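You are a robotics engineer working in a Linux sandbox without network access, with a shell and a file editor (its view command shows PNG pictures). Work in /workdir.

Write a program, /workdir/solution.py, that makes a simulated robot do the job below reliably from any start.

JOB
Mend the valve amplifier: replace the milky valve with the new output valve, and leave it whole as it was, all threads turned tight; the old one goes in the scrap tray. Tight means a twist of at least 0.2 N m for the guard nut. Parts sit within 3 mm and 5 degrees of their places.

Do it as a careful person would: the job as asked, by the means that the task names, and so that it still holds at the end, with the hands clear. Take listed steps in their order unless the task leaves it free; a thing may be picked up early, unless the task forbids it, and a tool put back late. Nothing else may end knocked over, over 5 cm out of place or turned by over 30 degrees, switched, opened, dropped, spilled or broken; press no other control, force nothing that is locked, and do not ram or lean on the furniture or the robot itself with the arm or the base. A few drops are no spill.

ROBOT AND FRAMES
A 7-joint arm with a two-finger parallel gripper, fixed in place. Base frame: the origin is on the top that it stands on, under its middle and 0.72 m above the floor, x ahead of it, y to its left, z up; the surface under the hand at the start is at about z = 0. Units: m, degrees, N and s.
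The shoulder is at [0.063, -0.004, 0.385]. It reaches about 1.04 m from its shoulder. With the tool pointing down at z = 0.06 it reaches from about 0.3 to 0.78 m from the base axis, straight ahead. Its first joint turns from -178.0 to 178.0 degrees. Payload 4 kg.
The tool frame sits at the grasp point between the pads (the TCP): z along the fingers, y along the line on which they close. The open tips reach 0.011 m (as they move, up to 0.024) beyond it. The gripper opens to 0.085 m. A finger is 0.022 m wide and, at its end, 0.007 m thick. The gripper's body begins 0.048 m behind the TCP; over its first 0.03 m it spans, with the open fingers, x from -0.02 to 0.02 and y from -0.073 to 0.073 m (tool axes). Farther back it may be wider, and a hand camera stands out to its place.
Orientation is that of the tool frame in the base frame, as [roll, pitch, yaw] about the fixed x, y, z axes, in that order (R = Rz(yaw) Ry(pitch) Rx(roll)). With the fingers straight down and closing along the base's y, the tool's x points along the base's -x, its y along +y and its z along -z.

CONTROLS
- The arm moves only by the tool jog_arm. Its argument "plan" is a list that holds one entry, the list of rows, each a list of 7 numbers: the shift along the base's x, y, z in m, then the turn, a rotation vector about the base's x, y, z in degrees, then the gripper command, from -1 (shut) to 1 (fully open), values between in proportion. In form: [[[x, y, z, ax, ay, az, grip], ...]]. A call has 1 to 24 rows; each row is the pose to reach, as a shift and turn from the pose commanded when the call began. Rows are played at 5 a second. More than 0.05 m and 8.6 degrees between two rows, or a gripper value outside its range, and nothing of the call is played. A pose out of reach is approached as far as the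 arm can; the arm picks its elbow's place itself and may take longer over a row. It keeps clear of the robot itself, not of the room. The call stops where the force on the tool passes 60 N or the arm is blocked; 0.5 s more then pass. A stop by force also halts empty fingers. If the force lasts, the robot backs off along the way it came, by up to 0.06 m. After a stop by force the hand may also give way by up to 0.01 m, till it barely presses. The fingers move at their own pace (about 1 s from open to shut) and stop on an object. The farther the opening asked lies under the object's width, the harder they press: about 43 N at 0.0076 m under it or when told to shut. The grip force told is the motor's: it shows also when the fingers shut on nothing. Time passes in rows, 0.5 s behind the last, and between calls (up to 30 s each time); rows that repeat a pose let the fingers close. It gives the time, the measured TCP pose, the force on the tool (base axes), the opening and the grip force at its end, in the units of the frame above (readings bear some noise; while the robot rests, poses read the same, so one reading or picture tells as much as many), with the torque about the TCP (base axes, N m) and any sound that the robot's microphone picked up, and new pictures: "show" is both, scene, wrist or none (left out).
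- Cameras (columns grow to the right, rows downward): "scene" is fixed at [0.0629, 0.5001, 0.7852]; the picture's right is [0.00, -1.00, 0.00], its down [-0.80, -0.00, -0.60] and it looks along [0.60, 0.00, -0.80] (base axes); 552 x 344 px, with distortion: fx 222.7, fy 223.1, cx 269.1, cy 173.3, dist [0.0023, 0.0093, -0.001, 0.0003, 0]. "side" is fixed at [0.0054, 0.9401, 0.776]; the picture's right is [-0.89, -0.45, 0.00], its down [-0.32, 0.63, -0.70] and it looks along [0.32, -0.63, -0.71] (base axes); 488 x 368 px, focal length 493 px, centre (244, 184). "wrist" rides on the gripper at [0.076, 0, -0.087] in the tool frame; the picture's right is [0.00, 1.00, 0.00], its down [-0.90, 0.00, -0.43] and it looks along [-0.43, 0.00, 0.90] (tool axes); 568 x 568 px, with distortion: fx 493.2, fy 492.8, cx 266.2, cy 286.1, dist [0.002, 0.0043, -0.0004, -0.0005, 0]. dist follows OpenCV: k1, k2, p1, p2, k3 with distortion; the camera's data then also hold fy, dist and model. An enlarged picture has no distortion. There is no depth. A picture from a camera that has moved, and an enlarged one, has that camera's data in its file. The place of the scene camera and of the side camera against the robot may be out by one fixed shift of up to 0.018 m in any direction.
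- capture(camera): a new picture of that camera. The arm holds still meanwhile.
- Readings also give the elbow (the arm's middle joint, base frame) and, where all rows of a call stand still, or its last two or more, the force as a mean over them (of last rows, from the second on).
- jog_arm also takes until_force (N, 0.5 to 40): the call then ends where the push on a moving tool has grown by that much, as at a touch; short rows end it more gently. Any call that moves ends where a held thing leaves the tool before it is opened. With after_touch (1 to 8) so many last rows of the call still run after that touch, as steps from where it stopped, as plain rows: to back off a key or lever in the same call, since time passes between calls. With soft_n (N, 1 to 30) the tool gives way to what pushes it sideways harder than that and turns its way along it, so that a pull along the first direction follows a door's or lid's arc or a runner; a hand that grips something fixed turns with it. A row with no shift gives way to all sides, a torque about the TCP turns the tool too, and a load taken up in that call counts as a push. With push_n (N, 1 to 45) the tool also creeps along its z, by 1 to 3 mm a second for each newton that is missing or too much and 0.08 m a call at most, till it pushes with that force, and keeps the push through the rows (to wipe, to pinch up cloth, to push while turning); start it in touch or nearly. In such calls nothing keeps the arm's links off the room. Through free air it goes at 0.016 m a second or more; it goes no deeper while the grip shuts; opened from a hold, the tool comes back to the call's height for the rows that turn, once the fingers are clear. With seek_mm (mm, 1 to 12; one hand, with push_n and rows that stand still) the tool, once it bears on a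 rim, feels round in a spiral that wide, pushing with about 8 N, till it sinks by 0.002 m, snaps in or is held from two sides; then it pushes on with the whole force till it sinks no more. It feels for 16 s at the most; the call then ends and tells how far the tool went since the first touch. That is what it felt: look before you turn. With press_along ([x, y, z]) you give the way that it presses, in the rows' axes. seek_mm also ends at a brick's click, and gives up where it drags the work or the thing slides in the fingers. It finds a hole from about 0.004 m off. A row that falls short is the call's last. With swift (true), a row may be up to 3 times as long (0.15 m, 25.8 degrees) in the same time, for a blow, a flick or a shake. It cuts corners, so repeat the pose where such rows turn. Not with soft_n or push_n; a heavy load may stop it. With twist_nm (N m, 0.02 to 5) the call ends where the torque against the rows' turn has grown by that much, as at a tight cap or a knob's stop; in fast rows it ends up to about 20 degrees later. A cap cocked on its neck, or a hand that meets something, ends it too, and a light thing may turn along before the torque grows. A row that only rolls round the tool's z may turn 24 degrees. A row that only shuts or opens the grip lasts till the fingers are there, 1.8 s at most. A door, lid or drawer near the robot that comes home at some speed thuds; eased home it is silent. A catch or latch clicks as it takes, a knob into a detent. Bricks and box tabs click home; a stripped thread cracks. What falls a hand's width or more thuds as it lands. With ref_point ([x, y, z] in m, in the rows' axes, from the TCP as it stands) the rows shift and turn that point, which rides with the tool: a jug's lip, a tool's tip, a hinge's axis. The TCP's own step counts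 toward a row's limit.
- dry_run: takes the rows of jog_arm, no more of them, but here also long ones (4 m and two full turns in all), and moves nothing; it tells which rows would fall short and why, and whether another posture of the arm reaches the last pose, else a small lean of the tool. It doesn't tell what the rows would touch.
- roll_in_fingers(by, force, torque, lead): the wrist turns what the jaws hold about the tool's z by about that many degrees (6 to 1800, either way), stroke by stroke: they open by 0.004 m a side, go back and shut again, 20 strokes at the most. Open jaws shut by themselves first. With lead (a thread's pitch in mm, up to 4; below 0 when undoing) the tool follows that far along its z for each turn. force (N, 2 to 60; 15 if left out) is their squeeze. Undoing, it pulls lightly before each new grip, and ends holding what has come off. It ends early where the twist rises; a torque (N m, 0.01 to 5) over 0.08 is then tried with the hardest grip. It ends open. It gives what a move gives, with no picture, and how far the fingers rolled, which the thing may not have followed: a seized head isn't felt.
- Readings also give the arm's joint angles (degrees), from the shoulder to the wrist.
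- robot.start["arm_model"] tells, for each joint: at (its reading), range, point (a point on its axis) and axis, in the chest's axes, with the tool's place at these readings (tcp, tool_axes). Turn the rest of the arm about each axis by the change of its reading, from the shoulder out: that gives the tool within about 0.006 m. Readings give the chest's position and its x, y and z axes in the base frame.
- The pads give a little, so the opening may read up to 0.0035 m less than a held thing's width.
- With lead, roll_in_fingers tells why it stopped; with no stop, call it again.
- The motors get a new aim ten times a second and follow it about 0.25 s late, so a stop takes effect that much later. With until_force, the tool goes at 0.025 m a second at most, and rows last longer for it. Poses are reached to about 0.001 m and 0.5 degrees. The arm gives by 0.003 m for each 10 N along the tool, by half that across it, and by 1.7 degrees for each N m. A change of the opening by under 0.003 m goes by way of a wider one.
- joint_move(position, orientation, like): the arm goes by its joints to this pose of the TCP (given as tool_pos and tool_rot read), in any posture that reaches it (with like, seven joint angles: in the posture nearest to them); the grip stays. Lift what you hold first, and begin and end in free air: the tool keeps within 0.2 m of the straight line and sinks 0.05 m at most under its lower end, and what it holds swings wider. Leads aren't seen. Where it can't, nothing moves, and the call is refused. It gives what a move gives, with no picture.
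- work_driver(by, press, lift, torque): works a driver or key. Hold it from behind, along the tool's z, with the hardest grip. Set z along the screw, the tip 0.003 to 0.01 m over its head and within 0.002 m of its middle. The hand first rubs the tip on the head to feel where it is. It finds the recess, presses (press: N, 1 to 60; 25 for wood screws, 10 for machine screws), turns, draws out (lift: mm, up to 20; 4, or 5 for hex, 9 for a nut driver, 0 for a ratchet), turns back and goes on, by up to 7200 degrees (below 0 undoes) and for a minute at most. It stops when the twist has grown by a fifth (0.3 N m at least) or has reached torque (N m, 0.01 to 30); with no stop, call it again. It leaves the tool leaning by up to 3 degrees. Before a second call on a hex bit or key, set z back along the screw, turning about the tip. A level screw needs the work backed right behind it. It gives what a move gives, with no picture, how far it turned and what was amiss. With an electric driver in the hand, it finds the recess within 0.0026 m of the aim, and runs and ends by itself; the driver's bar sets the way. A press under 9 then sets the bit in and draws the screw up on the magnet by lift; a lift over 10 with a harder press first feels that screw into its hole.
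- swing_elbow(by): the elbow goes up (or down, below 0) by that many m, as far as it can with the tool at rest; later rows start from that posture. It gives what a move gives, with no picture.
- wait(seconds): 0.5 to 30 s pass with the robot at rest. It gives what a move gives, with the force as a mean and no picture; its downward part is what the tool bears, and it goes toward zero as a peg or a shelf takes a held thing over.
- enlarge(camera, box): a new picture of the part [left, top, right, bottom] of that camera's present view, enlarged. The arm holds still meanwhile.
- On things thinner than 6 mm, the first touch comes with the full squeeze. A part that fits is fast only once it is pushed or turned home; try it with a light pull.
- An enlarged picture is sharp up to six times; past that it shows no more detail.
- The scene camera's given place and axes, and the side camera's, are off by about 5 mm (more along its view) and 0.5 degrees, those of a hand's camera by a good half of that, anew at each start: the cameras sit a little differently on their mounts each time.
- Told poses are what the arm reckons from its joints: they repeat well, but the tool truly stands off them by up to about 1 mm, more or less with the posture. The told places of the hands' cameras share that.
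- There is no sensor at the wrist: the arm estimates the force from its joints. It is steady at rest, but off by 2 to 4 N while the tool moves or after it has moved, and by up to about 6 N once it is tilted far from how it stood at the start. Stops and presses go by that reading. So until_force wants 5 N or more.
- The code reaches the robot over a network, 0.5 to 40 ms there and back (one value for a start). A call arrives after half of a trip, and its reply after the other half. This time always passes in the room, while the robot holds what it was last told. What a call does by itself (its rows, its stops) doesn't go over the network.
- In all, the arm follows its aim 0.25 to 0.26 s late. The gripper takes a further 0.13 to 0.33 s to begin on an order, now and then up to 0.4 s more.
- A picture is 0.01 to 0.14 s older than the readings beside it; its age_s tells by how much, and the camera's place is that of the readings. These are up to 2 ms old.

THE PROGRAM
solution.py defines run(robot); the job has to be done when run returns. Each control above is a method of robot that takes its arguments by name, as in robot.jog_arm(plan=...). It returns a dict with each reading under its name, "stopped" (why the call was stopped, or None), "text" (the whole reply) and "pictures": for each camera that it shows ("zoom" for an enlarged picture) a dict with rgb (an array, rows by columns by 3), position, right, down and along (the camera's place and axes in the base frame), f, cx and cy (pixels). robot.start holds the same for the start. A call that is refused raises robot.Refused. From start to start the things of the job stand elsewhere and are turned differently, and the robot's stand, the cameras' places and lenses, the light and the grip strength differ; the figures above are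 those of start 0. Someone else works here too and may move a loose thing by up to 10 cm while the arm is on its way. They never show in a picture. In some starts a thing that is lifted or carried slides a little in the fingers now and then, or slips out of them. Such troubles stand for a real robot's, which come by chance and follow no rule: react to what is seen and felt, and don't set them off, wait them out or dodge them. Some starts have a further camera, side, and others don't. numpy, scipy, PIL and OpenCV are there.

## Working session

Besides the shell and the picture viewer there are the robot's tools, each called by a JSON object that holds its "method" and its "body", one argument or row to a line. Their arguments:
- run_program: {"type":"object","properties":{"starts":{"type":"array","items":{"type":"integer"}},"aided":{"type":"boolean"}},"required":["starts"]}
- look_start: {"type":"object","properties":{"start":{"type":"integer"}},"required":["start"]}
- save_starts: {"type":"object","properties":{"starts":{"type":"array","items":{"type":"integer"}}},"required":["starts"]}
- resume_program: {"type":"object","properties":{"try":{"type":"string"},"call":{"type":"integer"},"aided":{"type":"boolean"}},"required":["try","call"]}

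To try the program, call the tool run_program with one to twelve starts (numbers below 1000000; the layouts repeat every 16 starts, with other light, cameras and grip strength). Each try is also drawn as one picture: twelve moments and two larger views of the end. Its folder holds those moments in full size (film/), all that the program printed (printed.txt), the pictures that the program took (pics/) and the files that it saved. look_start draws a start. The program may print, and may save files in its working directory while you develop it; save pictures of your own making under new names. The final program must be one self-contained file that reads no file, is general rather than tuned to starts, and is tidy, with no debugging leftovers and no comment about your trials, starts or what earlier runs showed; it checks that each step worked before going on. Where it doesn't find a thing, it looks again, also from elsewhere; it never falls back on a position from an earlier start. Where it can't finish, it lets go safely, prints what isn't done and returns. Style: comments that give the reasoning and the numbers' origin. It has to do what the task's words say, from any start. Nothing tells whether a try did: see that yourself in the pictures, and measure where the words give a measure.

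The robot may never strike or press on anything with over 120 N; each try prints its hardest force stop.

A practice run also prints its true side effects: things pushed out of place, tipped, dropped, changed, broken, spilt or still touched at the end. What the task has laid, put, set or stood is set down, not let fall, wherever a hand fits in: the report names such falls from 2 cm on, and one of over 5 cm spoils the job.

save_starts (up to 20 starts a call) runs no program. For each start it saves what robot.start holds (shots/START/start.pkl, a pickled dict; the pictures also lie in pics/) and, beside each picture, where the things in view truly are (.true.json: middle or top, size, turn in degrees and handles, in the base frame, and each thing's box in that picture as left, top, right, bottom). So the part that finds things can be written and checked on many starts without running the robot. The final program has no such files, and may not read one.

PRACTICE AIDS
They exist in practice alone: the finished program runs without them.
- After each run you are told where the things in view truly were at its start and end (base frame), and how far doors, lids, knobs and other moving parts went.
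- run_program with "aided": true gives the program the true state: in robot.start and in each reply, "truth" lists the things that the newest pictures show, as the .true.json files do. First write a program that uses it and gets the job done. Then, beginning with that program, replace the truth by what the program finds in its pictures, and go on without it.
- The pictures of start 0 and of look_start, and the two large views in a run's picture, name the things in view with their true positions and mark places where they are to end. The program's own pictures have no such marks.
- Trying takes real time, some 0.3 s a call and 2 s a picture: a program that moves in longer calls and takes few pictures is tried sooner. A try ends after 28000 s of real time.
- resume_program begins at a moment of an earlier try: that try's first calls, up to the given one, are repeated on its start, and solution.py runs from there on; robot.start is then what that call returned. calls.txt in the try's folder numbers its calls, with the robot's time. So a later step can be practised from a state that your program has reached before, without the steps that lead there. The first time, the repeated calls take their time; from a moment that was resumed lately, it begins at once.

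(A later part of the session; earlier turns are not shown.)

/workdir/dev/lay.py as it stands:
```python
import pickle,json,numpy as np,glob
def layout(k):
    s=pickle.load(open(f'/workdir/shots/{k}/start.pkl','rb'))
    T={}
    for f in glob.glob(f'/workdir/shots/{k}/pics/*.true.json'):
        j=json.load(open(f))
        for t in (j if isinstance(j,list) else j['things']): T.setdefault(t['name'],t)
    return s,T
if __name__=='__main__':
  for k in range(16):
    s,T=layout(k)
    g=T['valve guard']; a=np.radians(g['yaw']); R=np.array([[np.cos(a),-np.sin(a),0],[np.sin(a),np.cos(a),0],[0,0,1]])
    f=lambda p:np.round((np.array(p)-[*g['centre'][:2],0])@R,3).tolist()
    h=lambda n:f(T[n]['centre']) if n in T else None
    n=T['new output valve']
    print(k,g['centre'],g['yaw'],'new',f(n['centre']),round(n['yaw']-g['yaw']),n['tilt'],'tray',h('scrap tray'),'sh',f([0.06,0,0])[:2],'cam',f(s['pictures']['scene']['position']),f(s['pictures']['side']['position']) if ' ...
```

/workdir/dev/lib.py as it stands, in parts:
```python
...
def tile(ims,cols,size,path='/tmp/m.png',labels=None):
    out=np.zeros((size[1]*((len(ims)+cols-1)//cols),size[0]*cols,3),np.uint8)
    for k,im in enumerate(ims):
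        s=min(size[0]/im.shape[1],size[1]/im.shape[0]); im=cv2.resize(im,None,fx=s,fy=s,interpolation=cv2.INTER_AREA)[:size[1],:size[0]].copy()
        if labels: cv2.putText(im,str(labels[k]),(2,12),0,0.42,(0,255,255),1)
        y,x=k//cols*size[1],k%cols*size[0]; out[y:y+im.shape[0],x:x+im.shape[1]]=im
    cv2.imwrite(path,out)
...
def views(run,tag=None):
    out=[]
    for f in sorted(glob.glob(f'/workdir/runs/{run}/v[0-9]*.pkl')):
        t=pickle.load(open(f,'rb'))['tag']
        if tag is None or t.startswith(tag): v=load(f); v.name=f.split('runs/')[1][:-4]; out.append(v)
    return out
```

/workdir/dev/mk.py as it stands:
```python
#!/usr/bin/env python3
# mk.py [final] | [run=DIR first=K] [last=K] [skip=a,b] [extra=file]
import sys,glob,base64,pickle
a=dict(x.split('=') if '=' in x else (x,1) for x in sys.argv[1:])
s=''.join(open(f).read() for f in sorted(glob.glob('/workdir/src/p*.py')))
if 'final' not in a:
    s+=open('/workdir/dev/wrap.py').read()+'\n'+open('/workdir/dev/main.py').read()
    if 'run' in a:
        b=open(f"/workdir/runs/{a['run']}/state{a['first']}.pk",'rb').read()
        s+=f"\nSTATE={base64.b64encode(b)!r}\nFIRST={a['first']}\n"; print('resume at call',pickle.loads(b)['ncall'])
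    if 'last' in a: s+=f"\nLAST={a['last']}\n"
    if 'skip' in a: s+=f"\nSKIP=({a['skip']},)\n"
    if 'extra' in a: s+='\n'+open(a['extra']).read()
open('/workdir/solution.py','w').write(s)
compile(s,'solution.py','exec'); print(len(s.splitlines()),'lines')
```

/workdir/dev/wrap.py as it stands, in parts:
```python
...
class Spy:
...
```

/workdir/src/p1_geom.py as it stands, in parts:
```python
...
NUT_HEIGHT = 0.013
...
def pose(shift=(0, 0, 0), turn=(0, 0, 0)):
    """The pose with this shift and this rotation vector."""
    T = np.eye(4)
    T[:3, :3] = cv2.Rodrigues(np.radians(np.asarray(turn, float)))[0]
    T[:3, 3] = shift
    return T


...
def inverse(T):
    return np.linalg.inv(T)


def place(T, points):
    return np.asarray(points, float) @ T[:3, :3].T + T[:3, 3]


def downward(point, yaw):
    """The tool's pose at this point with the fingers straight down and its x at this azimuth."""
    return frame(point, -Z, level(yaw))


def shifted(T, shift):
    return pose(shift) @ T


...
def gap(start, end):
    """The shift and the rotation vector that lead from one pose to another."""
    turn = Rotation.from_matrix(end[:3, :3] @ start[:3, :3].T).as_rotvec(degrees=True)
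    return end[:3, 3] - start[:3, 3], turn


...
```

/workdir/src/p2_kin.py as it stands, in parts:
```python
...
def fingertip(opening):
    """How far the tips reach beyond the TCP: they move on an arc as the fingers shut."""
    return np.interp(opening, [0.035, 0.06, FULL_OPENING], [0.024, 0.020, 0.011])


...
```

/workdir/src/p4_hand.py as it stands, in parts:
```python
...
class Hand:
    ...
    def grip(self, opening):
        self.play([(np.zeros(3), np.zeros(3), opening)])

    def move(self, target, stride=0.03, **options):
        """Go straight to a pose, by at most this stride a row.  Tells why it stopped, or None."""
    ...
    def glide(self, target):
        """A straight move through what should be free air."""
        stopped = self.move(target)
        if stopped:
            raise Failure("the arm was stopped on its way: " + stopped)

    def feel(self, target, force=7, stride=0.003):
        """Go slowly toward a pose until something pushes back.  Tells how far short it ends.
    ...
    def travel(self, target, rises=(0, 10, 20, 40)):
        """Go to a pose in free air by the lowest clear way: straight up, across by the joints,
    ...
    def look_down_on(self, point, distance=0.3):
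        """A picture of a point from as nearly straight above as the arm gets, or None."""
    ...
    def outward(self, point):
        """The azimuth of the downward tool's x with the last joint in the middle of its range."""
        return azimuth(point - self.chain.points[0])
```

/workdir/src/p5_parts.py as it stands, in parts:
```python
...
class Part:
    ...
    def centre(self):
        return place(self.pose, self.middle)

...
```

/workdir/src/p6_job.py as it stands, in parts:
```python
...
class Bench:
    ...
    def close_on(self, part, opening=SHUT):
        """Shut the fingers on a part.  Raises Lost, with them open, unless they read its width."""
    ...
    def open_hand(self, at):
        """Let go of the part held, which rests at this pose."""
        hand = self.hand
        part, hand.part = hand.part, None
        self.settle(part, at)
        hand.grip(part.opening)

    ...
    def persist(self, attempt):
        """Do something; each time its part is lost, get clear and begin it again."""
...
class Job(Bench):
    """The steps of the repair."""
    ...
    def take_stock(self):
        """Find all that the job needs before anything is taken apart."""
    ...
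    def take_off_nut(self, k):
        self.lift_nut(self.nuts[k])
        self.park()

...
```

{"method": "run_program", "body": {
  "starts": [1,4,2,3,5,7,8,9],
  "aided": true
}}

```text
start 1: the program ran to its end; ended at 363 s after 204 calls; force stops 0; side effects: none; picture: runs/019_start1/film.png
truly, at the start (base frame, m): valve guard middle [0.552, 0.212, 0.158], turned -135.0 degrees; rectifier valve middle [0.591, 0.252, 0.111], turned -135.0 degrees; new output valve middle [0.782, 0.334, 0.025], turned 163.0 degrees; red driver valve middle [0.512, 0.172, 0.111], turned -135.0 degrees; guard nut middle [0.626, 0.286, 0.172], turned -135.0 degrees; guard nut middle [0.477, 0.138, 0.172], turned -135.0 degrees; milky valve middle [0.552, 0.212, 0.111], turned -135.0 degrees; scrap tray inside top [0.412, 0.037, 0.013], turned -135.0 degrees; boom microphone middle [0.537, -0.212, 0.287], turned 45.0 degrees; valve amplifier middle [0.572, 0.192, 0.092], turned -135.0 degrees
truly, at the end (base frame, m): valve guard middle [0.552, 0.212, 0.158], turned -135.0 degrees; rectifier valve middle [0.591, 0.252, 0.111], turned -135.0 degrees; new output valve middle [0.454, 0.482, 0.015], turned -119.0 degrees; red driver valve middle [0.512, 0.172, 0.111], turned -135.0 degrees; guard nut middle [0.626, 0.286, 0.172], turned -135.0 degrees; guard nut middle [0.477, 0.138, 0.172], turned -135.0 degrees; milky valve middle [0.552, 0.212, 0.111], turned -135.0 degrees; scrap tray inside top [0.412, 0.037, 0.013], turned -135.0 degrees; red work board middle [0.569, 0.194, 0.013], turned -135.0 degrees; valve amplifier middle [0.572, 0.192, 0.092], turned -135.0 degrees
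s1[-2, -1, 0] s1[2, -1, 0] s1[0, 3, 0] s0[-4, 0, 10] s2[0, 2, 0] - s3[0, 2, 1]

start 4: the program ran to its end; ended at 246 s after 151 calls; force stops 0; side effects: none; picture: runs/019_start4/film.png
truly, at the start (base frame, m): valve guard middle [0.516, 0.106, 0.158], turned -135.0 degrees; rectifier valve middle [0.556, 0.146, 0.111], turned -135.0 degrees; new output valve middle [0.616, 0.303, 0.024], turned -94.0 degrees; red driver valve middle [0.477, 0.066, 0.111], turned -135.0 degrees; guard nut middle [0.59, 0.18, 0.172], turned -135.0 degrees; guard nut middle [0.442, 0.032, 0.172], turned -135.0 degrees; milky valve middle [0.516, 0.106, 0.111], turned -135.0 degrees; scrap tray inside top [0.377, -0.069, 0.013], turned -135.0 degrees; boom microphone middle [0.502, -0.318, 0.287], turned 45.0 degrees; valve amplifier middle [0.537, 0.085, 0.092], turned -135.0 degrees; scrap tray middle [0.377, -0.069, 0.023], turned -135.0 degrees; red work board middle [0.534, 0.088, 0.013], turned -135.0 degrees; amplifier leaflet middle [0.737, -0.103, 0.133], turned -135.0 degrees
truly, at the end (base frame, m): valve guard middle [0.516, 0.106, 0.158], turned -135.0 degrees; rectifier valve middle [0.556, 0.146, 0.111], turned -135.0 degrees; new output valve middle [0.418, 0.375, 0.015], turned -123.0 degrees; red driver valve middle [0.477, 0.066, 0.111], turned -135.0 degrees; guard nut middle [0.59, 0.18, 0.172], turned -135.0 degrees; guard nut middle [0.442, 0.032, 0.172], turned -135.0 degrees; milky valve middle [0.516, 0.106, 0.111], turned -135.0 degrees; scrap tray inside top [0.377, -0.069, 0.013], turned -135.0 degrees; red work board middle [0.534, 0.088, 0.013], turned -135.0 degrees; valve amplifier middle [0.537, 0.085, 0.092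], turned -135.0 degrees
- - - - - - -

start 2: the program ran to its end; ended at 343 s after 186 calls; force stops 0; side effects: none; picture: runs/019_start2/film.png
truly, at the start (base frame, m): valve guard middle [0.481, 0.141, 0.158], turned -135.0 degrees; rectifier valve middle [0.52, 0.181, 0.111], turned -135.0 degrees; new output valve middle [0.716, 0.248, 0.024], turned 89.0 degrees; red driver valve middle [0.441, 0.102, 0.111], turned -135.0 degrees; guard nut middle [0.555, 0.216, 0.172], turned -135.0 degrees; guard nut middle [0.407, 0.067, 0.172], turned -135.0 degrees; milky valve middle [0.481, 0.141, 0.111], turned -135.0 degrees; scrap tray inside top [0.342, -0.033, 0.013], turned -135.0 degrees; valve amplifier middle [0.501, 0.121, 0.092], turned -135.0 degrees; red work board middle [0.499, 0.124, 0.013], turned -135.0 degrees; scrap tray middle [0.342, -0.033, 0.023], turned -135.0 degrees; boom microphone middle [0.467, -0.283, 0.287], turned 45.0 degrees
truly, at the end (base frame, m): valve guard middle [0.481, 0.141, 0.158], turned -135.0 degrees; rectifier valve middle [0.52, 0.181, 0.111], turned -135.0 degrees; new output valve middle [0.38, 0.411, 0.015], turned -120.0 degrees; red driver valve middle [0.441, 0.102, 0.111], turned -135.0 degrees; guard nut middle [0.555, 0.216, 0.172], turned -135.0 degrees; guard nut middle [0.407, 0.067, 0.172], turned -135.0 degrees; milky valve middle [0.481, 0.141, 0.111], turned -135.0 degrees; scrap tray inside top [0.342, -0.033, 0.013], turned -135.0 degrees; red work board middle [0.499, 0.124, 0.013], turned -135.0 degrees; valve amplifier middle [0.501, 0.121, 0.092], turned -135.0 degrees
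s0[0, 0, 9] - - s2[2, 0, -2] - s2[-4, 1, 1] -

start 3: the program ran to its end; ended at 276 s after 164 calls; force stops 0; side effects: none; picture: runs/019_start3/film.png
truly, at the start (base frame, m): valve guard middle [0.552, 0.141, 0.158], turned -135.0 degrees; rectifier valve middle [0.591, 0.181, 0.111], turned -135.0 degrees; new output valve middle [0.623, 0.345, 0.025], turned 91.0 degrees; red driver valve middle [0.512, 0.102, 0.111], turned -135.0 degrees; guard nut middle [0.626, 0.216, 0.172], turned -135.0 degrees; guard nut middle [0.477, 0.067, 0.172], turned -135.0 degrees; milky valve middle [0.552, 0.141, 0.111], turned -135.0 degrees; scrap tray inside top [0.412, -0.033, 0.013], turned -135.0 degrees; valve amplifier middle [0.572, 0.121, 0.092], turned -135.0 degrees; red work board middle [0.569, 0.124, 0.013], turned -135.0 degrees; scrap tray middle [0.412, -0.033, 0.023], turned -135.0 degrees; boom microphone middle [0.537, -0.283, 0.287], turned 45.0 degrees
truly, at the end (base frame, m): valve guard middle [0.552, 0.141, 0.158], turned -135.0 degrees; rectifier valve middle [0.591, 0.181, 0.111], turned -135.0 degrees; new output valve middle [0.453, 0.411, 0.015], turned -124.0 degrees; red driver valve middle [0.512, 0.102, 0.111], turned -135.0 degrees; guard nut middle [0.626, 0.216, 0.172], turned -135.0 degrees; guard nut middle [0.477, 0.067, 0.172], turned -135.0 degrees; milky valve middle [0.552, 0.141, 0.111], turned -135.0 degrees; scrap tray inside top [0.412, -0.033, 0.013], turned -135.0 degrees; red work board middle [0.569, 0.124, 0.013], turned -135.0 degrees; valve amplifier middle [0.572, 0.121, 0.092], turned -135.0 degrees
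- - - - - - -

start 5: the program ran to its end; ended at 305 s after 172 calls; force stops 0; side effects: none; picture: runs/019_start5/film.png
truly, at the start (base frame, m): valve guard middle [0.516, 0.106, 0.158], turned -135.0 degrees; rectifier valve middle [0.556, 0.146, 0.111], turned -135.0 degrees; new output valve middle [0.709, 0.245, 0.025], turned -178.0 degrees; red driver valve middle [0.477, 0.066, 0.111], turned -135.0 degrees; guard nut middle [0.59, 0.18, 0.172], turned -135.0 degrees; guard nut middle [0.442, 0.032, 0.172], turned -135.0 degrees; milky valve middle [0.516, 0.106, 0.111], turned -135.0 degrees; scrap tray inside top [0.377, -0.069, 0.013], turned -135.0 degrees; boom microphone middle [0.502, -0.318, 0.287], turned 45.0 degrees; valve amplifier middle [0.537, 0.085, 0.092], turned -135.0 degrees; scrap tray middle [0.377, -0.069, 0.023], turned -135.0 degrees; amplifier leaflet middle [0.751, -0.1, 0.133], turned -135.0 degrees; red work board middle [0.534, 0.088, 0.013], turned -135.0 degrees
truly, at the end (base frame, m): valve guard middle [0.516, 0.106, 0.158], turned -135.0 degrees; rectifier valve middle [0.556, 0.146, 0.111], turned -135.0 degrees; new output valve middle [0.414, 0.376, 0.015], turned -125.0 degrees; red driver valve middle [0.477, 0.066, 0.111], turned -135.0 degrees; guard nut middle [0.59, 0.18, 0.172], turned -135.0 degrees; guard nut middle [0.442, 0.032, 0.172], turned -135.0 degrees; milky valve middle [0.516, 0.106, 0.111], turned -135.0 degrees; scrap tray inside top [0.377, -0.069, 0.013], turned -135.0 degrees; red work board middle [0.534, 0.088, 0.013], turned -135.0 degrees; valve amplifier middle [0.537, 0.085, 0.092], turned -135.0 degrees
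- - s1[-2, 0, 1] s0[-4, 0, 6] - - s0[-2, 1, 1]

start 7: the program ran to its end; ended at 433 s after 209 calls; force stops 0; side effects: none; picture: runs/019_start7/film.png
truly, at the start (base frame, m): valve guard middle [0.29, 0.39, 0.158], turned -90.0 degrees; rectifier valve middle [0.29, 0.446, 0.111], turned -90.0 degrees; new output valve middle [0.353, 0.637, 0.025], turned -106.0 degrees; red driver valve middle [0.29, 0.334, 0.111], turned -90.0 degrees; guard nut middle [0.29, 0.495, 0.172], turned -90.0 degrees; guard nut middle [0.29, 0.285, 0.172], turned -90.0 degrees; milky valve middle [0.29, 0.39, 0.111], turned -90.0 degrees; scrap tray inside top [0.315, 0.168, 0.013], turned -90.0 degrees; boom microphone middle [0.58, 0.08, 0.287], turned 90.0 degrees; valve amplifier middle [0.319, 0.39, 0.092], turned -90.0 degrees; amplifier leaflet middle [0.603, 0.483, 0.133], turned -97.0 degrees; scrap tray middle [0.315, 0.168, 0.023], turned -90.0 degrees
truly, at the end (base frame, m): valve guard middle [0.29, 0.39, 0.158], turned -90.0 degrees; rectifier valve middle [0.29, 0.446, 0.111], turned -90.0 degrees; new output valve middle [0.031, 0.51, 0.015], turned 84.0 degrees; red driver valve middle [0.29, 0.334, 0.111], turned -90.0 degrees; guard nut middle [0.29, 0.495, 0.172], turned -90.0 degrees; guard nut middle [0.29, 0.285, 0.172], turned -90.0 degrees; milky valve middle [0.29, 0.39, 0.111], turned -90.0 degrees; scrap tray inside top [0.315, 0.168, 0.013], turned -90.0 degrees; red work board middle [0.315, 0.39, 0.013], turned -90.0 degrees; valve amplifier middle [0.319, 0.39, 0.092], turned -90.0 degrees; scrap tray middle [0.315, 0.168, 0.023], turned -90.0 degrees
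s3[-5, -1, 1] - - - - - -

start 8: the program ran to its end; ended at 447 s after 214 calls; force stops 0; side effects: none; picture: runs/019_start8/film.png
truly, at the start (base frame, m): valve guard middle [0.446, 0.106, 0.158], turned -135.0 degrees; rectifier valve middle [0.485, 0.146, 0.111], turned -135.0 degrees; new output valve middle [0.662, 0.227, 0.024], turned -126.0 degrees; red driver valve middle [0.406, 0.066, 0.111], turned -135.0 degrees; guard nut middle [0.52, 0.18, 0.172], turned -135.0 degrees; guard nut middle [0.371, 0.032, 0.172], turned -135.0 degrees; milky valve middle [0.446, 0.106, 0.111], turned -135.0 degrees; scrap tray inside top [0.306, -0.069, 0.013], turned -135.0 degrees; boom microphone middle [0.431, -0.318, 0.287], turned 45.0 degrees; amplifier leaflet middle [0.723, -0.049, 0.133], turned -131.0 degrees; valve amplifier middle [0.466, 0.085, 0.092], turned -135.0 degrees; scrap tray middle [0.306, -0.069, 0.023], turned -135.0 degrees; red work board middle [0.463, 0.088, 0.013], turned -135.0 degrees
truly, at the end (base frame, m): valve guard middle [0.446, 0.106, 0.158], turned -135.0 degrees; rectifier valve middle [0.485, 0.146, 0.111], turned -135.0 degrees; new output valve middle [0.347, 0.374, 0.015], turned 42.0 degrees; red driver valve middle [0.406, 0.066, 0.111], turned -135.0 degrees; guard nut middle [0.52, 0.18, 0.172], turned -135.0 degrees; guard nut middle [0.371, 0.032, 0.172], turned -135.0 degrees; milky valve middle [0.446, 0.106, 0.111], turned -135.0 degrees; scrap tray inside top [0.306, -0.069, 0.013], turned -135.0 degrees; red work board middle [0.463, 0.088, 0.013], turned -135.0 degrees; valve amplifier middle [0.466, 0.085, 0.092], turned -135.0 degrees; scrap tray middle [0.306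, -0.069, 0.023], turned -135.0 degrees
- - - - - - -

start 9: the program ran to its end; ended at 267 s after 157 calls; force stops 0; side effects: none; picture: runs/019_start9/film.png
truly, at the start (base frame, m): valve guard middle [0.481, 0.141, 0.158], turned -135.0 degrees; rectifier valve middle [0.52, 0.181, 0.111], turned -135.0 degrees; new output valve middle [0.58, 0.363, 0.024], turned 115.0 degrees; red driver valve middle [0.441, 0.102, 0.111], turned -135.0 degrees; guard nut middle [0.555, 0.216, 0.172], turned -135.0 degrees; guard nut middle [0.407, 0.067, 0.172], turned -135.0 degrees; milky valve middle [0.481, 0.141, 0.111], turned -135.0 degrees; scrap tray inside top [0.342, -0.033, 0.013], turned -135.0 degrees; boom microphone middle [0.467, -0.283, 0.287], turned 45.0 degrees; valve amplifier middle [0.501, 0.121, 0.092], turned -135.0 degrees; red work board middle [0.499, 0.124, 0.013], turned -135.0 degrees; scrap tray middle [0.342, -0.033, 0.023], turned -135.0 degrees; amplifier leaflet middle [0.721, -0.054, 0.133], turned -143.0 degrees
truly, at the end (base frame, m): valve guard middle [0.481, 0.141, 0.158], turned -135.0 degrees; rectifier valve middle [0.52, 0.181, 0.111], turned -135.0 degrees; new output valve middle [0.385, 0.408, 0.015], turned -118.0 degrees; red driver valve middle [0.441, 0.102, 0.111], turned -135.0 degrees; guard nut middle [0.555, 0.216, 0.172], turned -135.0 degrees; guard nut middle [0.407, 0.067, 0.172], turned -135.0 degrees; milky valve middle [0.481, 0.141, 0.111], turned -135.0 degrees; scrap tray inside top [0.342, -0.033, 0.013], turned -135.0 degrees; red work board middle [0.499, 0.124, 0.013], turned -135.0 degrees; valve amplifier middle [0.501, 0.121, 0.092], turned -135.0 degrees
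- - - s0[-2, 0, 4] - - s0[-1, 1, 7]
```

```bash
cd /workdir && cat > dev/e31.py <<'E'
def run(robot):
    r=Spy(robot); r.note=lambda *a:print('#',*a,file=r.log,flush=True)
    job=Job(r); hand=r.hand=job.hand; r.mount=lambda:hand.mount
    job.take_stock(); job.persist(lambda:job.take_off_nut(0)); nut=job.nuts[0]
    out=[]; home=nut.centre()
    def T(): return r.T('guard nut',nut.centre())
    hand.look_down_on(home)
    for k in range(40):
        try:
            t=T(); c=np.array(t['centre']); 
            if 20<t['tilt']<160: out.append('RIM'); break
            nut.pose=pose([c[0],c[1],NUT_HEIGHT]); g=downward([c[0],c[1],fingertip(0.026)+0.001],hand.outward(c))
            hand.solids.pop(nut.name,None)
            hand.grip(nut.opening)
            if np.linalg.norm(gap(hand.aim,g)[0])>0.06 or np.linalg.norm(gap(hand.aim,g)[1])>5: hand.travel(shifted(g,0.03*Z))
            else: hand.glide(shifted(g,0.015*Z))
            hand.glide(shifted(g,0.015*Z)); hand.move(g,0.005); job.close_on(nut)
            rel=lambda:place(inverse(hand.tool),T()['centre'])*1000
            p0=rel(); t0=r.t; z0=hand.tool[2,3]
            hand.move(shifted(g,0.12*Z),0.012); hand.move(shifted(g,0.10*Z),0.005); hand.move(shifted(g,0.03*Z),0.02)
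            d=rel()-p0; s='-' if np.linalg.norm(d)<2 else 's%.0f'%d[2]
            out.append(s+('i' if t['tilt']>90 else ''))
            hand.move(shifted(g,(max(d[2],0)/1000+0.001)*Z),0.01); job.open_hand(nut.pose); hand.move(shifted(g,0.015*Z))
        except Lost as e:
            h=hand.tool[2,3]-z0; dt=r.t-t0; w=hand.width
            if w>0.005: hand.feel(shifted(g,-0.005*Z)); hand.grip(0.04); hand.move(shifted(g,0.03*Z))
            r.wait(seconds=1.5); hand.look_down_on(c*[1,1,0]); t1=T()
            out.append('LOST(%s dt%.1f h%.0f w%.0f d%s tilt%s>%s)'%(str(e)[-12:],dt,h*1000,w*1000,np.round((np.array(t1['centre'])-c)*1000).astype(int).tolist(),t['tilt'],t1['tilt']))
            if np.linalg.norm((np.array(t1['centre'])-home)[:2])>0.09: break
        except Failure as e:
            out.append('FAIL '+str(e)); break
    print(*out)
E
python3 dev/mk.py extra=dev/e31.py
```

```text
1792 lines
```

{"method": "run_program", "body": {
  "starts": [1,2,5,9],
  "aided": true
}}

```text
start 1: the program crashed; ended at 379 s after 223 calls; force stops 0; side effects: none; picture: runs/020_start1/film.png
truly, at the start (base frame, m): valve guard middle [0.552, 0.212, 0.158], turned -135.0 degrees; rectifier valve middle [0.591, 0.252, 0.111], turned -135.0 degrees; new output valve middle [0.782, 0.334, 0.025], turned 163.0 degrees; red driver valve middle [0.512, 0.172, 0.111], turned -135.0 degrees; guard nut middle [0.626, 0.286, 0.172], turned -135.0 degrees; guard nut middle [0.477, 0.138, 0.172], turned -135.0 degrees; milky valve middle [0.552, 0.212, 0.111], turned -135.0 degrees; scrap tray inside top [0.412, 0.037, 0.013], turned -135.0 degrees; boom microphone middle [0.537, -0.212, 0.287], turned 45.0 degrees; valve amplifier middle [0.572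, 0.192, 0.092], turned -135.0 degrees
truly, at the end (base frame, m): valve guard middle [0.552, 0.212, 0.159], turned -135.0 degrees; rectifier valve middle [0.592, 0.251, 0.111], turned -135.0 degrees; new output valve middle [0.753, 0.344, 0.025], turned -25.0 degrees; red driver valve middle [0.512, 0.172, 0.111], turned -135.0 degrees; guard nut middle [0.626, 0.286, 0.172], turned -135.0 degrees; guard nut middle [0.557, 0.488, 0.007], turned -23.0 degrees; milky valve middle [0.552, 0.212, 0.111], turned -135.0 degrees; scrap tray inside top [0.413, 0.037, 0.013], turned -135.0 degrees; red work board middle [0.57, 0.194, 0.013], turned -135.0 degrees; valve amplifier middle [0.572, 0.191, 0.092], turned -135.0 degrees
Traceback (most recent call last):
  File "solution.py", line 1780, in run
    hand.move(shifted(g,0.12*Z),0.012); hand.move(shifted(g,0.10*Z),0.005); hand.move(shifted(g,0.03*Z),0.02)
                                                                            ~~~~~~~~~^^^^^^^^^^^^^^^^^^^^^^^^
  File "solution.py", line 725, in move
    stopped = self.play([(shift * k / count, turn * k / count, self.opening)
  File "solution.py", line 714, in play
    self.watch_part()
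    ~~~~~~~~~~~~~~~^^
  File "solution.py", line 696, in watch_part
    raise Lost(f"the {part.name} slipped out of the fingers")
<run_path>.Lost: the first nut slipped out of the fingers

During handling of the above exception, another exception occurred:

Traceback (most recent call last):
  File "solution.py", line 1787, in run
    r.wait(seconds=1.5); hand.look_down_on(c*[1,1,0]); t1=T()
                         ~~~~~~~~~~~~~~~~~^^^^^^^^^^^
  File "solution.py", line 919, in look_down_on
    self.travel(tool)
    ~~~~~~~~~~~^^^^^^
  File "solution.py", line 878, in travel
    self.swing(q_last, last)
    ~~~~~~~~~~^^^^^^^^^^^^^^
  File "solution.py", line 852, in swing
    raise Failure("the arm was stopped on its way: " + reply["stopped"])
<run_path>.Failure: the arm was stopped on its way: the held thing left the tool; the commanded pose is now the measured one

start 2: the program crashed; ended at 344 s after 165 calls; force stops 0; side effects: none; picture: runs/020_start2/film.png
truly, at the start (base frame, m): valve guard middle [0.481, 0.141, 0.158], turned -135.0 degrees; rectifier valve middle [0.52, 0.181, 0.111], turned -135.0 degrees; new output valve middle [0.716, 0.248, 0.024], turned 89.0 degrees; red driver valve middle [0.441, 0.102, 0.111], turned -135.0 degrees; guard nut middle [0.555, 0.216, 0.172], turned -135.0 degrees; guard nut middle [0.407, 0.067, 0.172], turned -135.0 degrees; milky valve middle [0.481, 0.141, 0.111], turned -135.0 degrees; scrap tray inside top [0.342, -0.033, 0.013], turned -135.0 degrees; valve amplifier middle [0.501, 0.121, 0.092], turned -135.0 degrees; red work board middle [0.499, 0.124, 0.013], turned -135.0 degrees; scrap tray middle [0.342, -0.033, 0.023], turned -135.0 degrees; boom microphone middle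 [0.467, -0.283, 0.287], turned 45.0 degrees
truly, at the end (base frame, m): valve guard middle [0.481, 0.141, 0.159], turned -135.0 degrees; rectifier valve middle [0.521, 0.181, 0.111], turned -135.0 degrees; new output valve middle [0.716, 0.248, 0.024], turned 89.0 degrees; red driver valve middle [0.442, 0.101, 0.111], turned -135.0 degrees; guard nut middle [0.555, 0.215, 0.172], turned -135.0 degrees; guard nut middle [0.47, 0.148, 0.173], turned 16.0 degrees; milky valve middle [0.481, 0.141, 0.111], turned -135.0 degrees; scrap tray inside top [0.342, -0.034, 0.013], turned -135.0 degrees; amplifier leaflet middle [0.743, -0.037, 0.133], turned -130.0 degrees; valve amplifier middle [0.502, 0.12, 0.092], turned -135.0 degrees; red work board middle [0.499, 0.123, 0.013], turned -135.0 degrees; boom microphone middle [0.467, -0.283, 0.287], turned 45.0 degrees
Trying again: the first nut slipped out of the fingers.
Traceback (most recent call last):
  File "solution.py", line 1764, in run
    job.take_stock(); job.persist(lambda:job.take_off_nut(0)); nut=job.nuts[0]
                      ~~~~~~~~~~~^^^^^^^^^^^^^^^^^^^^^^^^^^^^
  File "solution.py", line 1334, in persist
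    return attempt()
  File "solution.py", line 1764, in <lambda>
    job.take_stock(); job.persist(lambda:job.take_off_nut(0)); nut=job.nuts[0]
                                         ~~~~~~~~~~~~~~~~^^^
  File "solution.py", line 1422, in take_off_nut
    self.lift_nut(self.nuts[k])
    ~~~~~~~~~~~~~^^^^^^^^^^^^^^
  File "solution.py", line 1416, in lift_nut
    self.take_hold(nut)
    ~~~~~~~~~~~~~~^^^^^
  File "solution.py", line 1220, in take_hold
    self.find(part)
    ~~~~~~~~~^^^^^^
  File "solution.py", line 1190, in find
    raise Failure(f"the {part.name} is nowhere to be seen")
<run_path>.Failure: the first nut is nowhere to be seen

start 5: the program ran to its end; ended at 310 s after 184 calls; force stops 0; side effects: none; picture: runs/020_start5/film.png
truly, at the start (base frame, m): valve guard middle [0.516, 0.106, 0.158], turned -135.0 degrees; rectifier valve middle [0.556, 0.146, 0.111], turned -135.0 degrees; new output valve middle [0.709, 0.245, 0.025], turned -178.0 degrees; red driver valve middle [0.477, 0.066, 0.111], turned -135.0 degrees; guard nut middle [0.59, 0.18, 0.172], turned -135.0 degrees; guard nut middle [0.442, 0.032, 0.172], turned -135.0 degrees; milky valve middle [0.516, 0.106, 0.111], turned -135.0 degrees; scrap tray inside top [0.377, -0.069, 0.013], turned -135.0 degrees; boom microphone middle [0.502, -0.318, 0.287], turned 45.0 degrees; valve amplifier middle [0.537, 0.085, 0.092], turned -135.0 degrees; scrap tray middle [0.377, -0.069, 0.023], turned -135.0 degrees; amplifier leaflet middle [0.751, -0.1, 0.133], turned -135.0 degrees; red work board middle [0.534, 0.088, 0.013], turned -135.0 degrees
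truly, at the end (base frame, m): valve guard middle [0.516, 0.106, 0.159], turned -135.0 degrees; rectifier valve middle [0.556, 0.146, 0.111], turned -135.0 degrees; new output valve middle [0.707, 0.244, 0.024], turned -178.0 degrees; red driver valve middle [0.477, 0.066, 0.111], turned -135.0 degrees; guard nut middle [0.59, 0.18, 0.172], turned -135.0 degrees; guard nut middle [0.532, 0.375, 0.012], turned 177.0 degrees; milky valve middle [0.516, 0.106, 0.111], turned -135.0 degrees; scrap tray inside top [0.377, -0.069, 0.013], turned -135.0 degrees; valve amplifier middle [0.537, 0.085, 0.092], turned -135.0 degrees; red work board middle [0.534, 0.088, 0.013], turned -135.0 degrees
- - - - - - - - LOST( the fingers dt2.7 h103 w0 d[3, -28, 5] tilt0>90) RIM

start 9: the program crashed; ended at 403 s after 183 calls; force stops 0; side effects: none; picture: runs/020_start9/film.png
truly, at the start (base frame, m): valve guard middle [0.481, 0.141, 0.158], turned -135.0 degrees; rectifier valve middle [0.52, 0.181, 0.111], turned -135.0 degrees; new output valve middle [0.58, 0.363, 0.024], turned 115.0 degrees; red driver valve middle [0.441, 0.102, 0.111], turned -135.0 degrees; guard nut middle [0.555, 0.216, 0.172], turned -135.0 degrees; guard nut middle [0.407, 0.067, 0.172], turned -135.0 degrees; milky valve middle [0.481, 0.141, 0.111], turned -135.0 degrees; scrap tray inside top [0.342, -0.033, 0.013], turned -135.0 degrees; boom microphone middle [0.467, -0.283, 0.287], turned 45.0 degrees; valve amplifier middle [0.501, 0.121, 0.092], turned -135.0 degrees; red work board middle [0.499, 0.124, 0.013], turned -135.0 degrees; scrap tray middle [0.342, -0.033, 0.023], turned -135.0 degrees; amplifier leaflet middle [0.721, -0.054, 0.133], turned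 -143.0 degrees
truly, at the end (base frame, m): valve guard middle [0.481, 0.141, 0.159], turned -135.0 degrees; rectifier valve middle [0.52, 0.181, 0.111], turned -135.0 degrees; new output valve middle [0.58, 0.363, 0.024], turned 115.0 degrees; red driver valve middle [0.441, 0.102, 0.111], turned -135.0 degrees; guard nut middle [0.555, 0.216, 0.172], turned -135.0 degrees; guard nut middle [0.396, 0.071, 0.175], turned 37.0 degrees; milky valve middle [0.481, 0.141, 0.111], turned -135.0 degrees; scrap tray inside top [0.341, -0.033, 0.013], turned -135.0 degrees; amplifier leaflet middle [0.721, -0.054, 0.133], turned -143.0 degrees; valve amplifier middle [0.501, 0.121, 0.092], turned -135.0 degrees; red work board middle [0.499, 0.124, 0.013], turned -135.0 degrees; boom microphone middle [0.467, -0.283, 0.287], turned 45.0 degrees; scrap tray middle [0.341, -0.033, 0.023], turned -135.0 degrees
Trying again: the first nut slipped out of the fingers.
Traceback (most recent call last):
  File "solution.py", line 1764, in run
    job.take_stock(); job.persist(lambda:job.take_off_nut(0)); nut=job.nuts[0]
                      ~~~~~~~~~~~^^^^^^^^^^^^^^^^^^^^^^^^^^^^
  File "solution.py", line 1334, in persist
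    return attempt()
  File "solution.py", line 1764, in <lambda>
    job.take_stock(); job.persist(lambda:job.take_off_nut(0)); nut=job.nuts[0]
                                         ~~~~~~~~~~~~~~~~^^^
  File "solution.py", line 1422, in take_off_nut
    self.lift_nut(self.nuts[k])
    ~~~~~~~~~~~~~^^^^^^^^^^^^^^
  File "solution.py", line 1416, in lift_nut
    self.take_hold(nut)
    ~~~~~~~~~~~~~~^^^^^
  File "solution.py", line 1220, in take_hold
    self.find(part)
    ~~~~~~~~~^^^^^^
  File "solution.py", line 1190, in find
    raise Failure(f"the {part.name} is nowhere to be seen")
<run_path>.Failure: the first nut is nowhere to be seen
```

```bash
cd /workdir; for r in 2 9; do echo == $r; grep -B7 -A3 -m1 -E ' w 0.0(0|1)[0-9]* | w 0.0 ' <(awk '/t1[0-9][0-9]/' runs/020_start$r/log.txt) | cut -c1-215; done; echo == 1; tail -12 runs/020_start1/log.txt | cut -c1-200; echo == 5;  tail -12 runs/020_start5/log.txt | cut -c1-200
```

```text
== 2
75 jog_a t173 {n: 1,end: [0.0,0.0,-0.0,0.0,0.0,0.0,0]} | [406.6,66.7,199.5] [179.9,-0.1,101.0] F [-3.69,1.05,-0.37] Mz 0.02 w 0.024 49.7 [-11,28,-29,120,22,37,68] 
76 jog_a t174 {n: 1,end: [0.0,0.0,0.0,0.0,0.0,0.0,36]} | [407.2,66.2,199.8] [179.9,-0.1,100.5] F [-1.65,-0.67,-0.53] Mz 0.01 w 0.036 0.0 [-11,28,-28,120,22,37,68] 
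77 jog_a t178 {n: 15,end: [-0.0,-0.0,-0.5,-0.0,-0.0,-180.0,36]} | [406.5,65.8,198.5] [179.9,0.0,-79.4] F [0.2,1.3,-1.3] Mz -0.02 w 0.036 0.1 [27,25,22,122,-16,36,-74] 
78 jog_a t179 {n: 1,end: [0.0,0.0,0.0,0.0,0.0,0.0,0]} | [406.2,65.9,199.6] [179.9,0.1,-79.4] F [-0.63,0.26,-0.71] Mz -0.1 w 0.024 49.5 [27,25,22,121,-16,36,-74] 
79 jog_a t183 {n: 15,end: [0.0,0.0,0.5,0.0,0.0,180.0,0]} | [406.5,66.4,199.7] [-180.0,0.0,101.1] F [-2.9,1.6,-1.5] Mz -0.03 w 0.024 50.0 [-11,28,-28,120,22,37,69] 
80 jog_a t185 {until_force: 6,n: 7,end: [0.0,0.0,12.0,0.0,0.0,0.0,0]} | [407.2,65.9,212.2] [179.9,0.1,100.7] F [0.1,0.9,-2.1] Mz -0.1 w 0.024 49.9 [-12,26,-29,119,20,39,70] 
81 jog_a t187 {until_force: 15,n: 8,end: [0.0,0.0,40.0,0.0,0.0,0.0,0]} | [407.0,65.9,251.6] [-180.0,0.1,100.6] F [-0.4,0.1,-1.2] Mz -0.12 w 0.024 49.3 [-14,22,-32,116,16,46,73] 
82 joint t190 {like: [15,39,-16,91,8,52,37]} | [494.8,219.7,217.0] [-176.7,-1.9,71.9] F [0.8,-1.4,-0.4] Mz 0.06 w 0.0 39.1 [13,38,-18,92,9,52,39] stopped: the held thing left the tool; the commanded pose is now the 
83 jog_a t192 {until_force: 15,n: 9,end: [0.0,0.0,40.0,0.0,0.0,0.0,0]} | [494.7,218.7,257.3] [-176.7,-2.0,71.9] F [-0.9,-0.3,-1.6] Mz -0.18 w 0.0 39.6 [12,35,-19,90,8,58,40] 
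84 joint t196 {like: [22,36,-14,93,16,55,1]} | [484.2,220.1,228.3] [175.4,2.9,44.1] F [-0.6,-0.8,-0.6] Mz -0.02 w 0.0 39.7 [22,36,-14,93,16,55,2] 
85 joint t199 {like: [31,37,-9,96,25,52,-37]} | [476.7,225.3,207.3] [166.5,-2.6,18.1] F [-0.5,-0.2,-1.0] Mz 0.0 w 0.0 39.4 [31,37,-10,96,25,52,-37] 
== 9
75 jog_a t170 {until_force: 6,n: 6,end: [0.0,0.0,11.5,0.0,0.0,0.0,0]} | [406.7,67.1,200.0] [-180.0,0.0,101.1] F [2.0,-1.3,-0.5] Mz -0.05 w 0.024 39.9 [-11,28,-29,120,22,37,68] stopped in row 3: the force on the tool
76 jog_a t171 {n: 1,end: [0.0,0.0,-0.5,0.0,0.0,0.0,0]} | [406.7,67.1,200.0] [-180.0,0.0,101.1] F [2.3,-1.3,-0.4] Mz -0.04 w 0.024 40.3 [-11,28,-29,120,22,37,68] 
77 jog_a t172 {n: 1,end: [0.0,0.0,0.0,0.0,0.0,0.0,36]} | [406.7,67.1,199.9] [-180.0,0.0,101.1] F [2.32,-1.54,-0.61] Mz -0.03 w 0.036 0.1 [-11,28,-29,120,22,37,68] 
78 jog_a t176 {n: 15,end: [-0.0,-0.0,-0.5,-0.0,-0.0,-180.0,36]} | [406.5,67.1,198.6] [-179.9,0.0,-79.3] F [2.9,-2.8,-1.4] Mz 0.13 w 0.036 0.0 [27,25,22,122,-16,36,-74] 
79 jog_a t177 {n: 1,end: [0.0,0.0,0.0,0.0,0.0,0.0,0]} | [406.6,67.1,198.6] [-179.8,0.0,-79.3] F [2.3,-2.1,-1.82] Mz 0.02 w 0.024 40.2 [27,25,22,122,-16,36,-74] 
80 jog_a t181 {n: 15,end: [0.0,0.0,0.5,0.0,0.0,180.0,0]} | [406.6,67.3,199.1] [-179.9,-0.3,101.1] F [2.5,0.1,-0.5] Mz -0.01 w 0.024 40.1 [-11,28,-29,120,22,37,68] 
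81 jog_a t183 {until_force: 6,n: 7,end: [0.0,0.0,12.0,0.0,0.0,0.0,0]} | [406.8,67.2,212.1] [-180.0,-0.3,100.9] F [1.3,-0.6,-2.9] Mz 0.07 w 0.024 39.6 [-12,26,-30,119,20,39,70] 
82 jog_a t185 {until_force: 15,n: 9,end: [0.0,0.0,40.0,0.0,0.0,0.0,0]} | [405.9,67.2,236.5] [-179.9,-0.3,100.9] F [2.9,-1.9,-0.8] Mz 0.1 w 0.0 30.4 [-14,24,-32,117,18,44,72] stopped in row 8: the held thing left the
83 jog_a t187 {until_force: 15,n: 8,end: [0.0,0.0,40.0,0.0,0.0,0.0,0]} | [406.1,67.0,277.4] [-180.0,-0.3,100.9] F [0.7,-1.3,-1.6] Mz -0.05 w 0.0 31.0 [-17,19,-35,114,14,51,76] 
84 joint t193 {like: [-2,25,-28,113,19,54,34]} | [393.4,87.9,246.6] [-178.0,7.5,71.5] F [4.3,-0.7,0.6] Mz 0.05 w 0.0 30.9 [-1,24,-26,113,18,54,36] 
85 joint t196 {like: [13,30,-21,112,25,56,-8]} | [383.4,105.5,218.5] [171.8,14.1,41.0] F [2.1,0.6,0.0] Mz -0.08 w 0.0 31.0 [14,30,-20,112,24,56,-7] 
== 1
212 jog_a t365 {n: 1,end: [0.0,0.0,0.0,0.0,0.0,0.0,36]} | [555.2,488.3,27.4] [-180.0,-0.1,44.8] F [1.13,-0.56,1.18] Mz 0.02 w 0.0361 0.1 [44,78,-1,38,1,64,0] 
213 jog_a t366 {n: 1,end: [0.0,0.0,13.2,0.0,0.0,-0.0,36]} | [555.2,488.2,40.4] [-180.0,0.0,44.8] F [0.6,-2.4,-0.1] Mz 0.0 w 0.0361 0.0 [44,77,-1,38,1,65,0] 
214 jog_a t366 {n: 1,end: [0.0,0.0,0.0,0.0,0.0,0.0,36]} | [555.5,488.5,40.6] [-180.0,-0.1,44.8] F [0.5,-2.13,0.52] Mz -0.03 w 0.0361 0.0 [44,77,-1,38,1,65,0] 
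215 jog_a t367 {n: 1,end: [1.0,0.0,0.0,0.0,0.0,-0.1,36]} | [555.5,488.5,40.5] [-180.0,-0.1,44.8] F [0.7,-2.2,0.6] Mz -0.03 w 0.0361 0.0 [44,77,-1,38,1,65,0] 
216 jog_a t368 {n: 1,end: [0.0,0.0,0.0,0.0,0.0,-0.0,36]} | [555.5,488.5,40.5] [-180.0,-0.1,44.8] F [0.74,-2.33,0.6] Mz -0.02 w 0.0361 0.0 [44,77,-1,38,1,65,0] 
217 jog_a t369 {n: 4,end: [0.0,0.0,-15.0,0.0,0.0,-0.0,36]} | [556.4,488.2,24.9] [-180.0,0.0,44.4] F [1.7,-0.2,0.9] Mz -0.04 w 0.0361 0.1 [44,78,-1,37,1,65,0] 
218 jog_a t370 {n: 1,end: [0.0,0.0,0.0,0.0,0.0,0.0,0]} | [556.4,488.4,25.9] [-180.0,0.0,44.3] F [1.38,-0.48,0.61] Mz -0.03 w 0.024 44.6 [44,78,-1,37,1,65,0] 
219 jog_a t373 {n: 11,end: [0.0,0.0,120.0,0.0,0.0,-0.0,0]} | [556.1,487.9,145.7] [-180.0,0.0,44.4] F [1.5,-2.3,1.0] Mz -0.06 w 0.024 45.1 [44,69,-1,36,1,75,0] 
220 jog_a t374 {n: 4,end: [0.0,0.0,-20.0,0.0,0.0,-0.0,0]} | [556.2,488.0,125.0] [-180.0,0.1,44.4] F [2.2,-0.1,1.9] Mz -0.03 w 0.024 44.7 [44,70,-1,37,1,73,0] 
221 jog_a t376 {n: 4,end: [0.0,0.0,-70.0,0.0,0.0,-0.0,0]} | [556.3,488.4,54.8] [-180.0,0.1,44.4] F [-0.5,-2.7,1.9] Mz 0.11 w 0.0 5.5 [44,76,-1,38,1,67,0] 
222 wait t378 {seconds: 1.5} | [556.2,488.4,55.2] [-180.0,0.0,44.4] F [-0.66,-3.14,1.5] Mz 0.12 w 0.0 35.1 [44,76,-1,38,1,67,0] 
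223 joint t379 {like: [44,49,0,76,0,34,0]} | [556.2,488.3,54.9] [-180.0,0.1,44.4] F [1.3,-3.1,0.8] Mz 0.04 w 0.0 35.2 [44,76,-1,38,1,67,0] stopped: the held thing left the tool; the commanded pose is 
== 5
173 jog_a t295 {n: 1,end: [0.0,0.0,0.0,0.0,0.0,0.0,36]} | [529.0,402.2,26.0] [-179.9,-0.3,40.6] F [0.24,0.34,0.79] Mz 0.04 w 0.036 0.1 [40,67,-1,66,1,47,-1] 
174 jog_a t295 {n: 1,end: [0.0,0.0,14.0,0.0,0.0,0.0,36]} | [528.7,401.8,40.0] [-179.9,-0.3,40.6] F [0.0,-0.2,-0.1] Mz 0.02 w 0.036 0.0 [40,65,-1,67,1,48,-1] 
175 jog_a t296 {n: 1,end: [0.0,0.0,0.0,0.0,0.0,0.0,36]} | [528.8,402.0,40.0] [-179.9,-0.3,40.6] F [-0.15,-0.32,-0.2] Mz 0.01 w 0.036 0.0 [40,65,-1,67,1,48,-1] 
176 jog_a t297 {n: 1,end: [0.0,1.0,0.0,0.0,0.0,0.1,36]} | [528.7,403.1,40.1] [-179.9,-0.3,40.6] F [0.5,-0.2,-0.4] Mz -0.06 w 0.036 0.1 [40,66,-1,66,1,48,-1] 
177 jog_a t298 {n: 1,end: [0.0,0.0,0.0,0.0,0.0,0.0,36]} | [528.7,403.0,40.0] [-179.9,-0.2,40.6] F [0.51,0.15,-0.13] Mz -0.05 w 0.036 0.0 [40,66,-1,66,1,48,-1] 
178 jog_a t299 {n: 4,end: [0.0,0.0,-15.0,0.0,0.0,0.0,36]} | [529.2,403.2,25.0] [-179.9,-0.3,40.6] F [1.1,-1.0,1.0] Mz 0.11 w 0.036 0.0 [40,67,-1,66,1,47,-1] 
179 jog_a t300 {n: 1,end: [0.0,0.0,0.0,0.0,0.0,0.0,0]} | [529.2,403.3,25.0] [-179.9,-0.3,40.6] F [0.82,-0.64,1.18] Mz 0.1 w 0.0251 36.6 [40,67,-1,66,1,47,-1] 
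180 jog_a t303 {n: 11,end: [0.0,0.0,120.0,0.0,0.0,0.0,0]} | [529.0,403.1,127.7] [-179.9,-0.4,40.6] F [1.1,0.4,-0.2] Mz 0.01 w 0.0 29.1 [40,58,-2,66,1,56,-1] stopped in row 11: the held thing left the 
181 wait t305 {seconds: 1.5} | [528.5,402.4,126.6] [-179.9,-0.3,40.6] F [0.44,0.25,-0.61] Mz 0.04 w 0.0 29.4 [40,58,-2,66,1,56,-1] 
182 joint t308 {like: [41,41,0,95,1,24,-2]} | [515.4,393.3,190.5] [179.7,-20.4,40.6] F [1.0,1.0,-1.1] Mz -0.11 w 0.0 28.9 [40,41,-1,95,3,24,-2] 
183 jog_a t310 {n: 1,end: [0.0,0.0,0.0,0.0,0.0,0.0,85]} | [515.4,393.2,190.2] [179.7,-20.3,40.6] F [1.1,0.85,-1.06] Mz -0.05 w 0.0853 0.1 [40,41,-1,95,3,24,-2] 
184 capture 
```

```bash
cd /workdir && for r in 1 5; do grep -E 'n: [0-9]+,end: \[[-0-9.]+,[-0-9.]+,-(1[0-9]|2[0-9])\.[0-9],[-0-9.,]*,0\]' runs/020_start$r/log.txt | awk '{print $3,$6}' | sed 's/\[[^,]*,[^,]*,//; s/,.*//' | tr '\n' ';'; echo; done; cat runs/020_start9/calls.txt | sed -n '80,84p' | cut -c1-300; cat > /tmp/t4.py <<'E'
exec(open('/workdir/dev/lib.py').read())
ims=[]
for r in (2,9,5):
    vs=views(f'020_start{r}')
    k=[i for i,v in enumerate(vs) if int(v.name[-3:])>80][0]
    v=vs[k if r!=5 else -1]; print(v.name,[ (t['centre'],t['tilt']) for t in v.d['truth'] if t['name']=='guard nut'])
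    ims.append(np.clip((v.rgb[...,::-1]/255)**0.7*255,0,255).astype(np.uint8))
tile(ims,3,(500,500))
E
python3 /tmp/t4.py
```

```text
t201 7;t223 -20.0;t225 -28.8;t253 -20.0;t255 -28.4;t266 -20.0;t268 -28.8;t280 -20.0;t283 -28.1;t294 -20.0;t296 -28.2;t307 -20.0;t310 -28.6;t322 -20.0;t324 -28.2;t335 -20.0;t337 -29.0;t348 -20.0;t350 -28.1;t361 -20.0;t364 -28.2;t374 -20.0;
t181 7;t200 -20.0;t203 -29.0;t213 -20.0;t216 -29.0;t226 -20.0;t229 -28.5;t239 -20.0;t242 -29.0;t252 -20.0;t255 -28.6;t265 -20.0;t268 -28.7;t278 -20.0;t281 -28.8;t291 -20.0;t294 -29.0;
80 180.8 s jog_arm
81 182.8 s jog_arm
82 184.7 s jog_arm
83 186.8 s jog_arm
84 192.9 s joint_move
020_start2/v089 [([0.555, 0.215, 0.172], 0), ([0.47, 0.148, 0.173], 0)]
020_start9/v091 [([0.555, 0.216, 0.172], 0), ([0.396, 0.071, 0.175], 36)]
020_start5/v184 [([0.59, 0.18, 0.172], 0), ([0.532, 0.375, 0.012], 90)]
```

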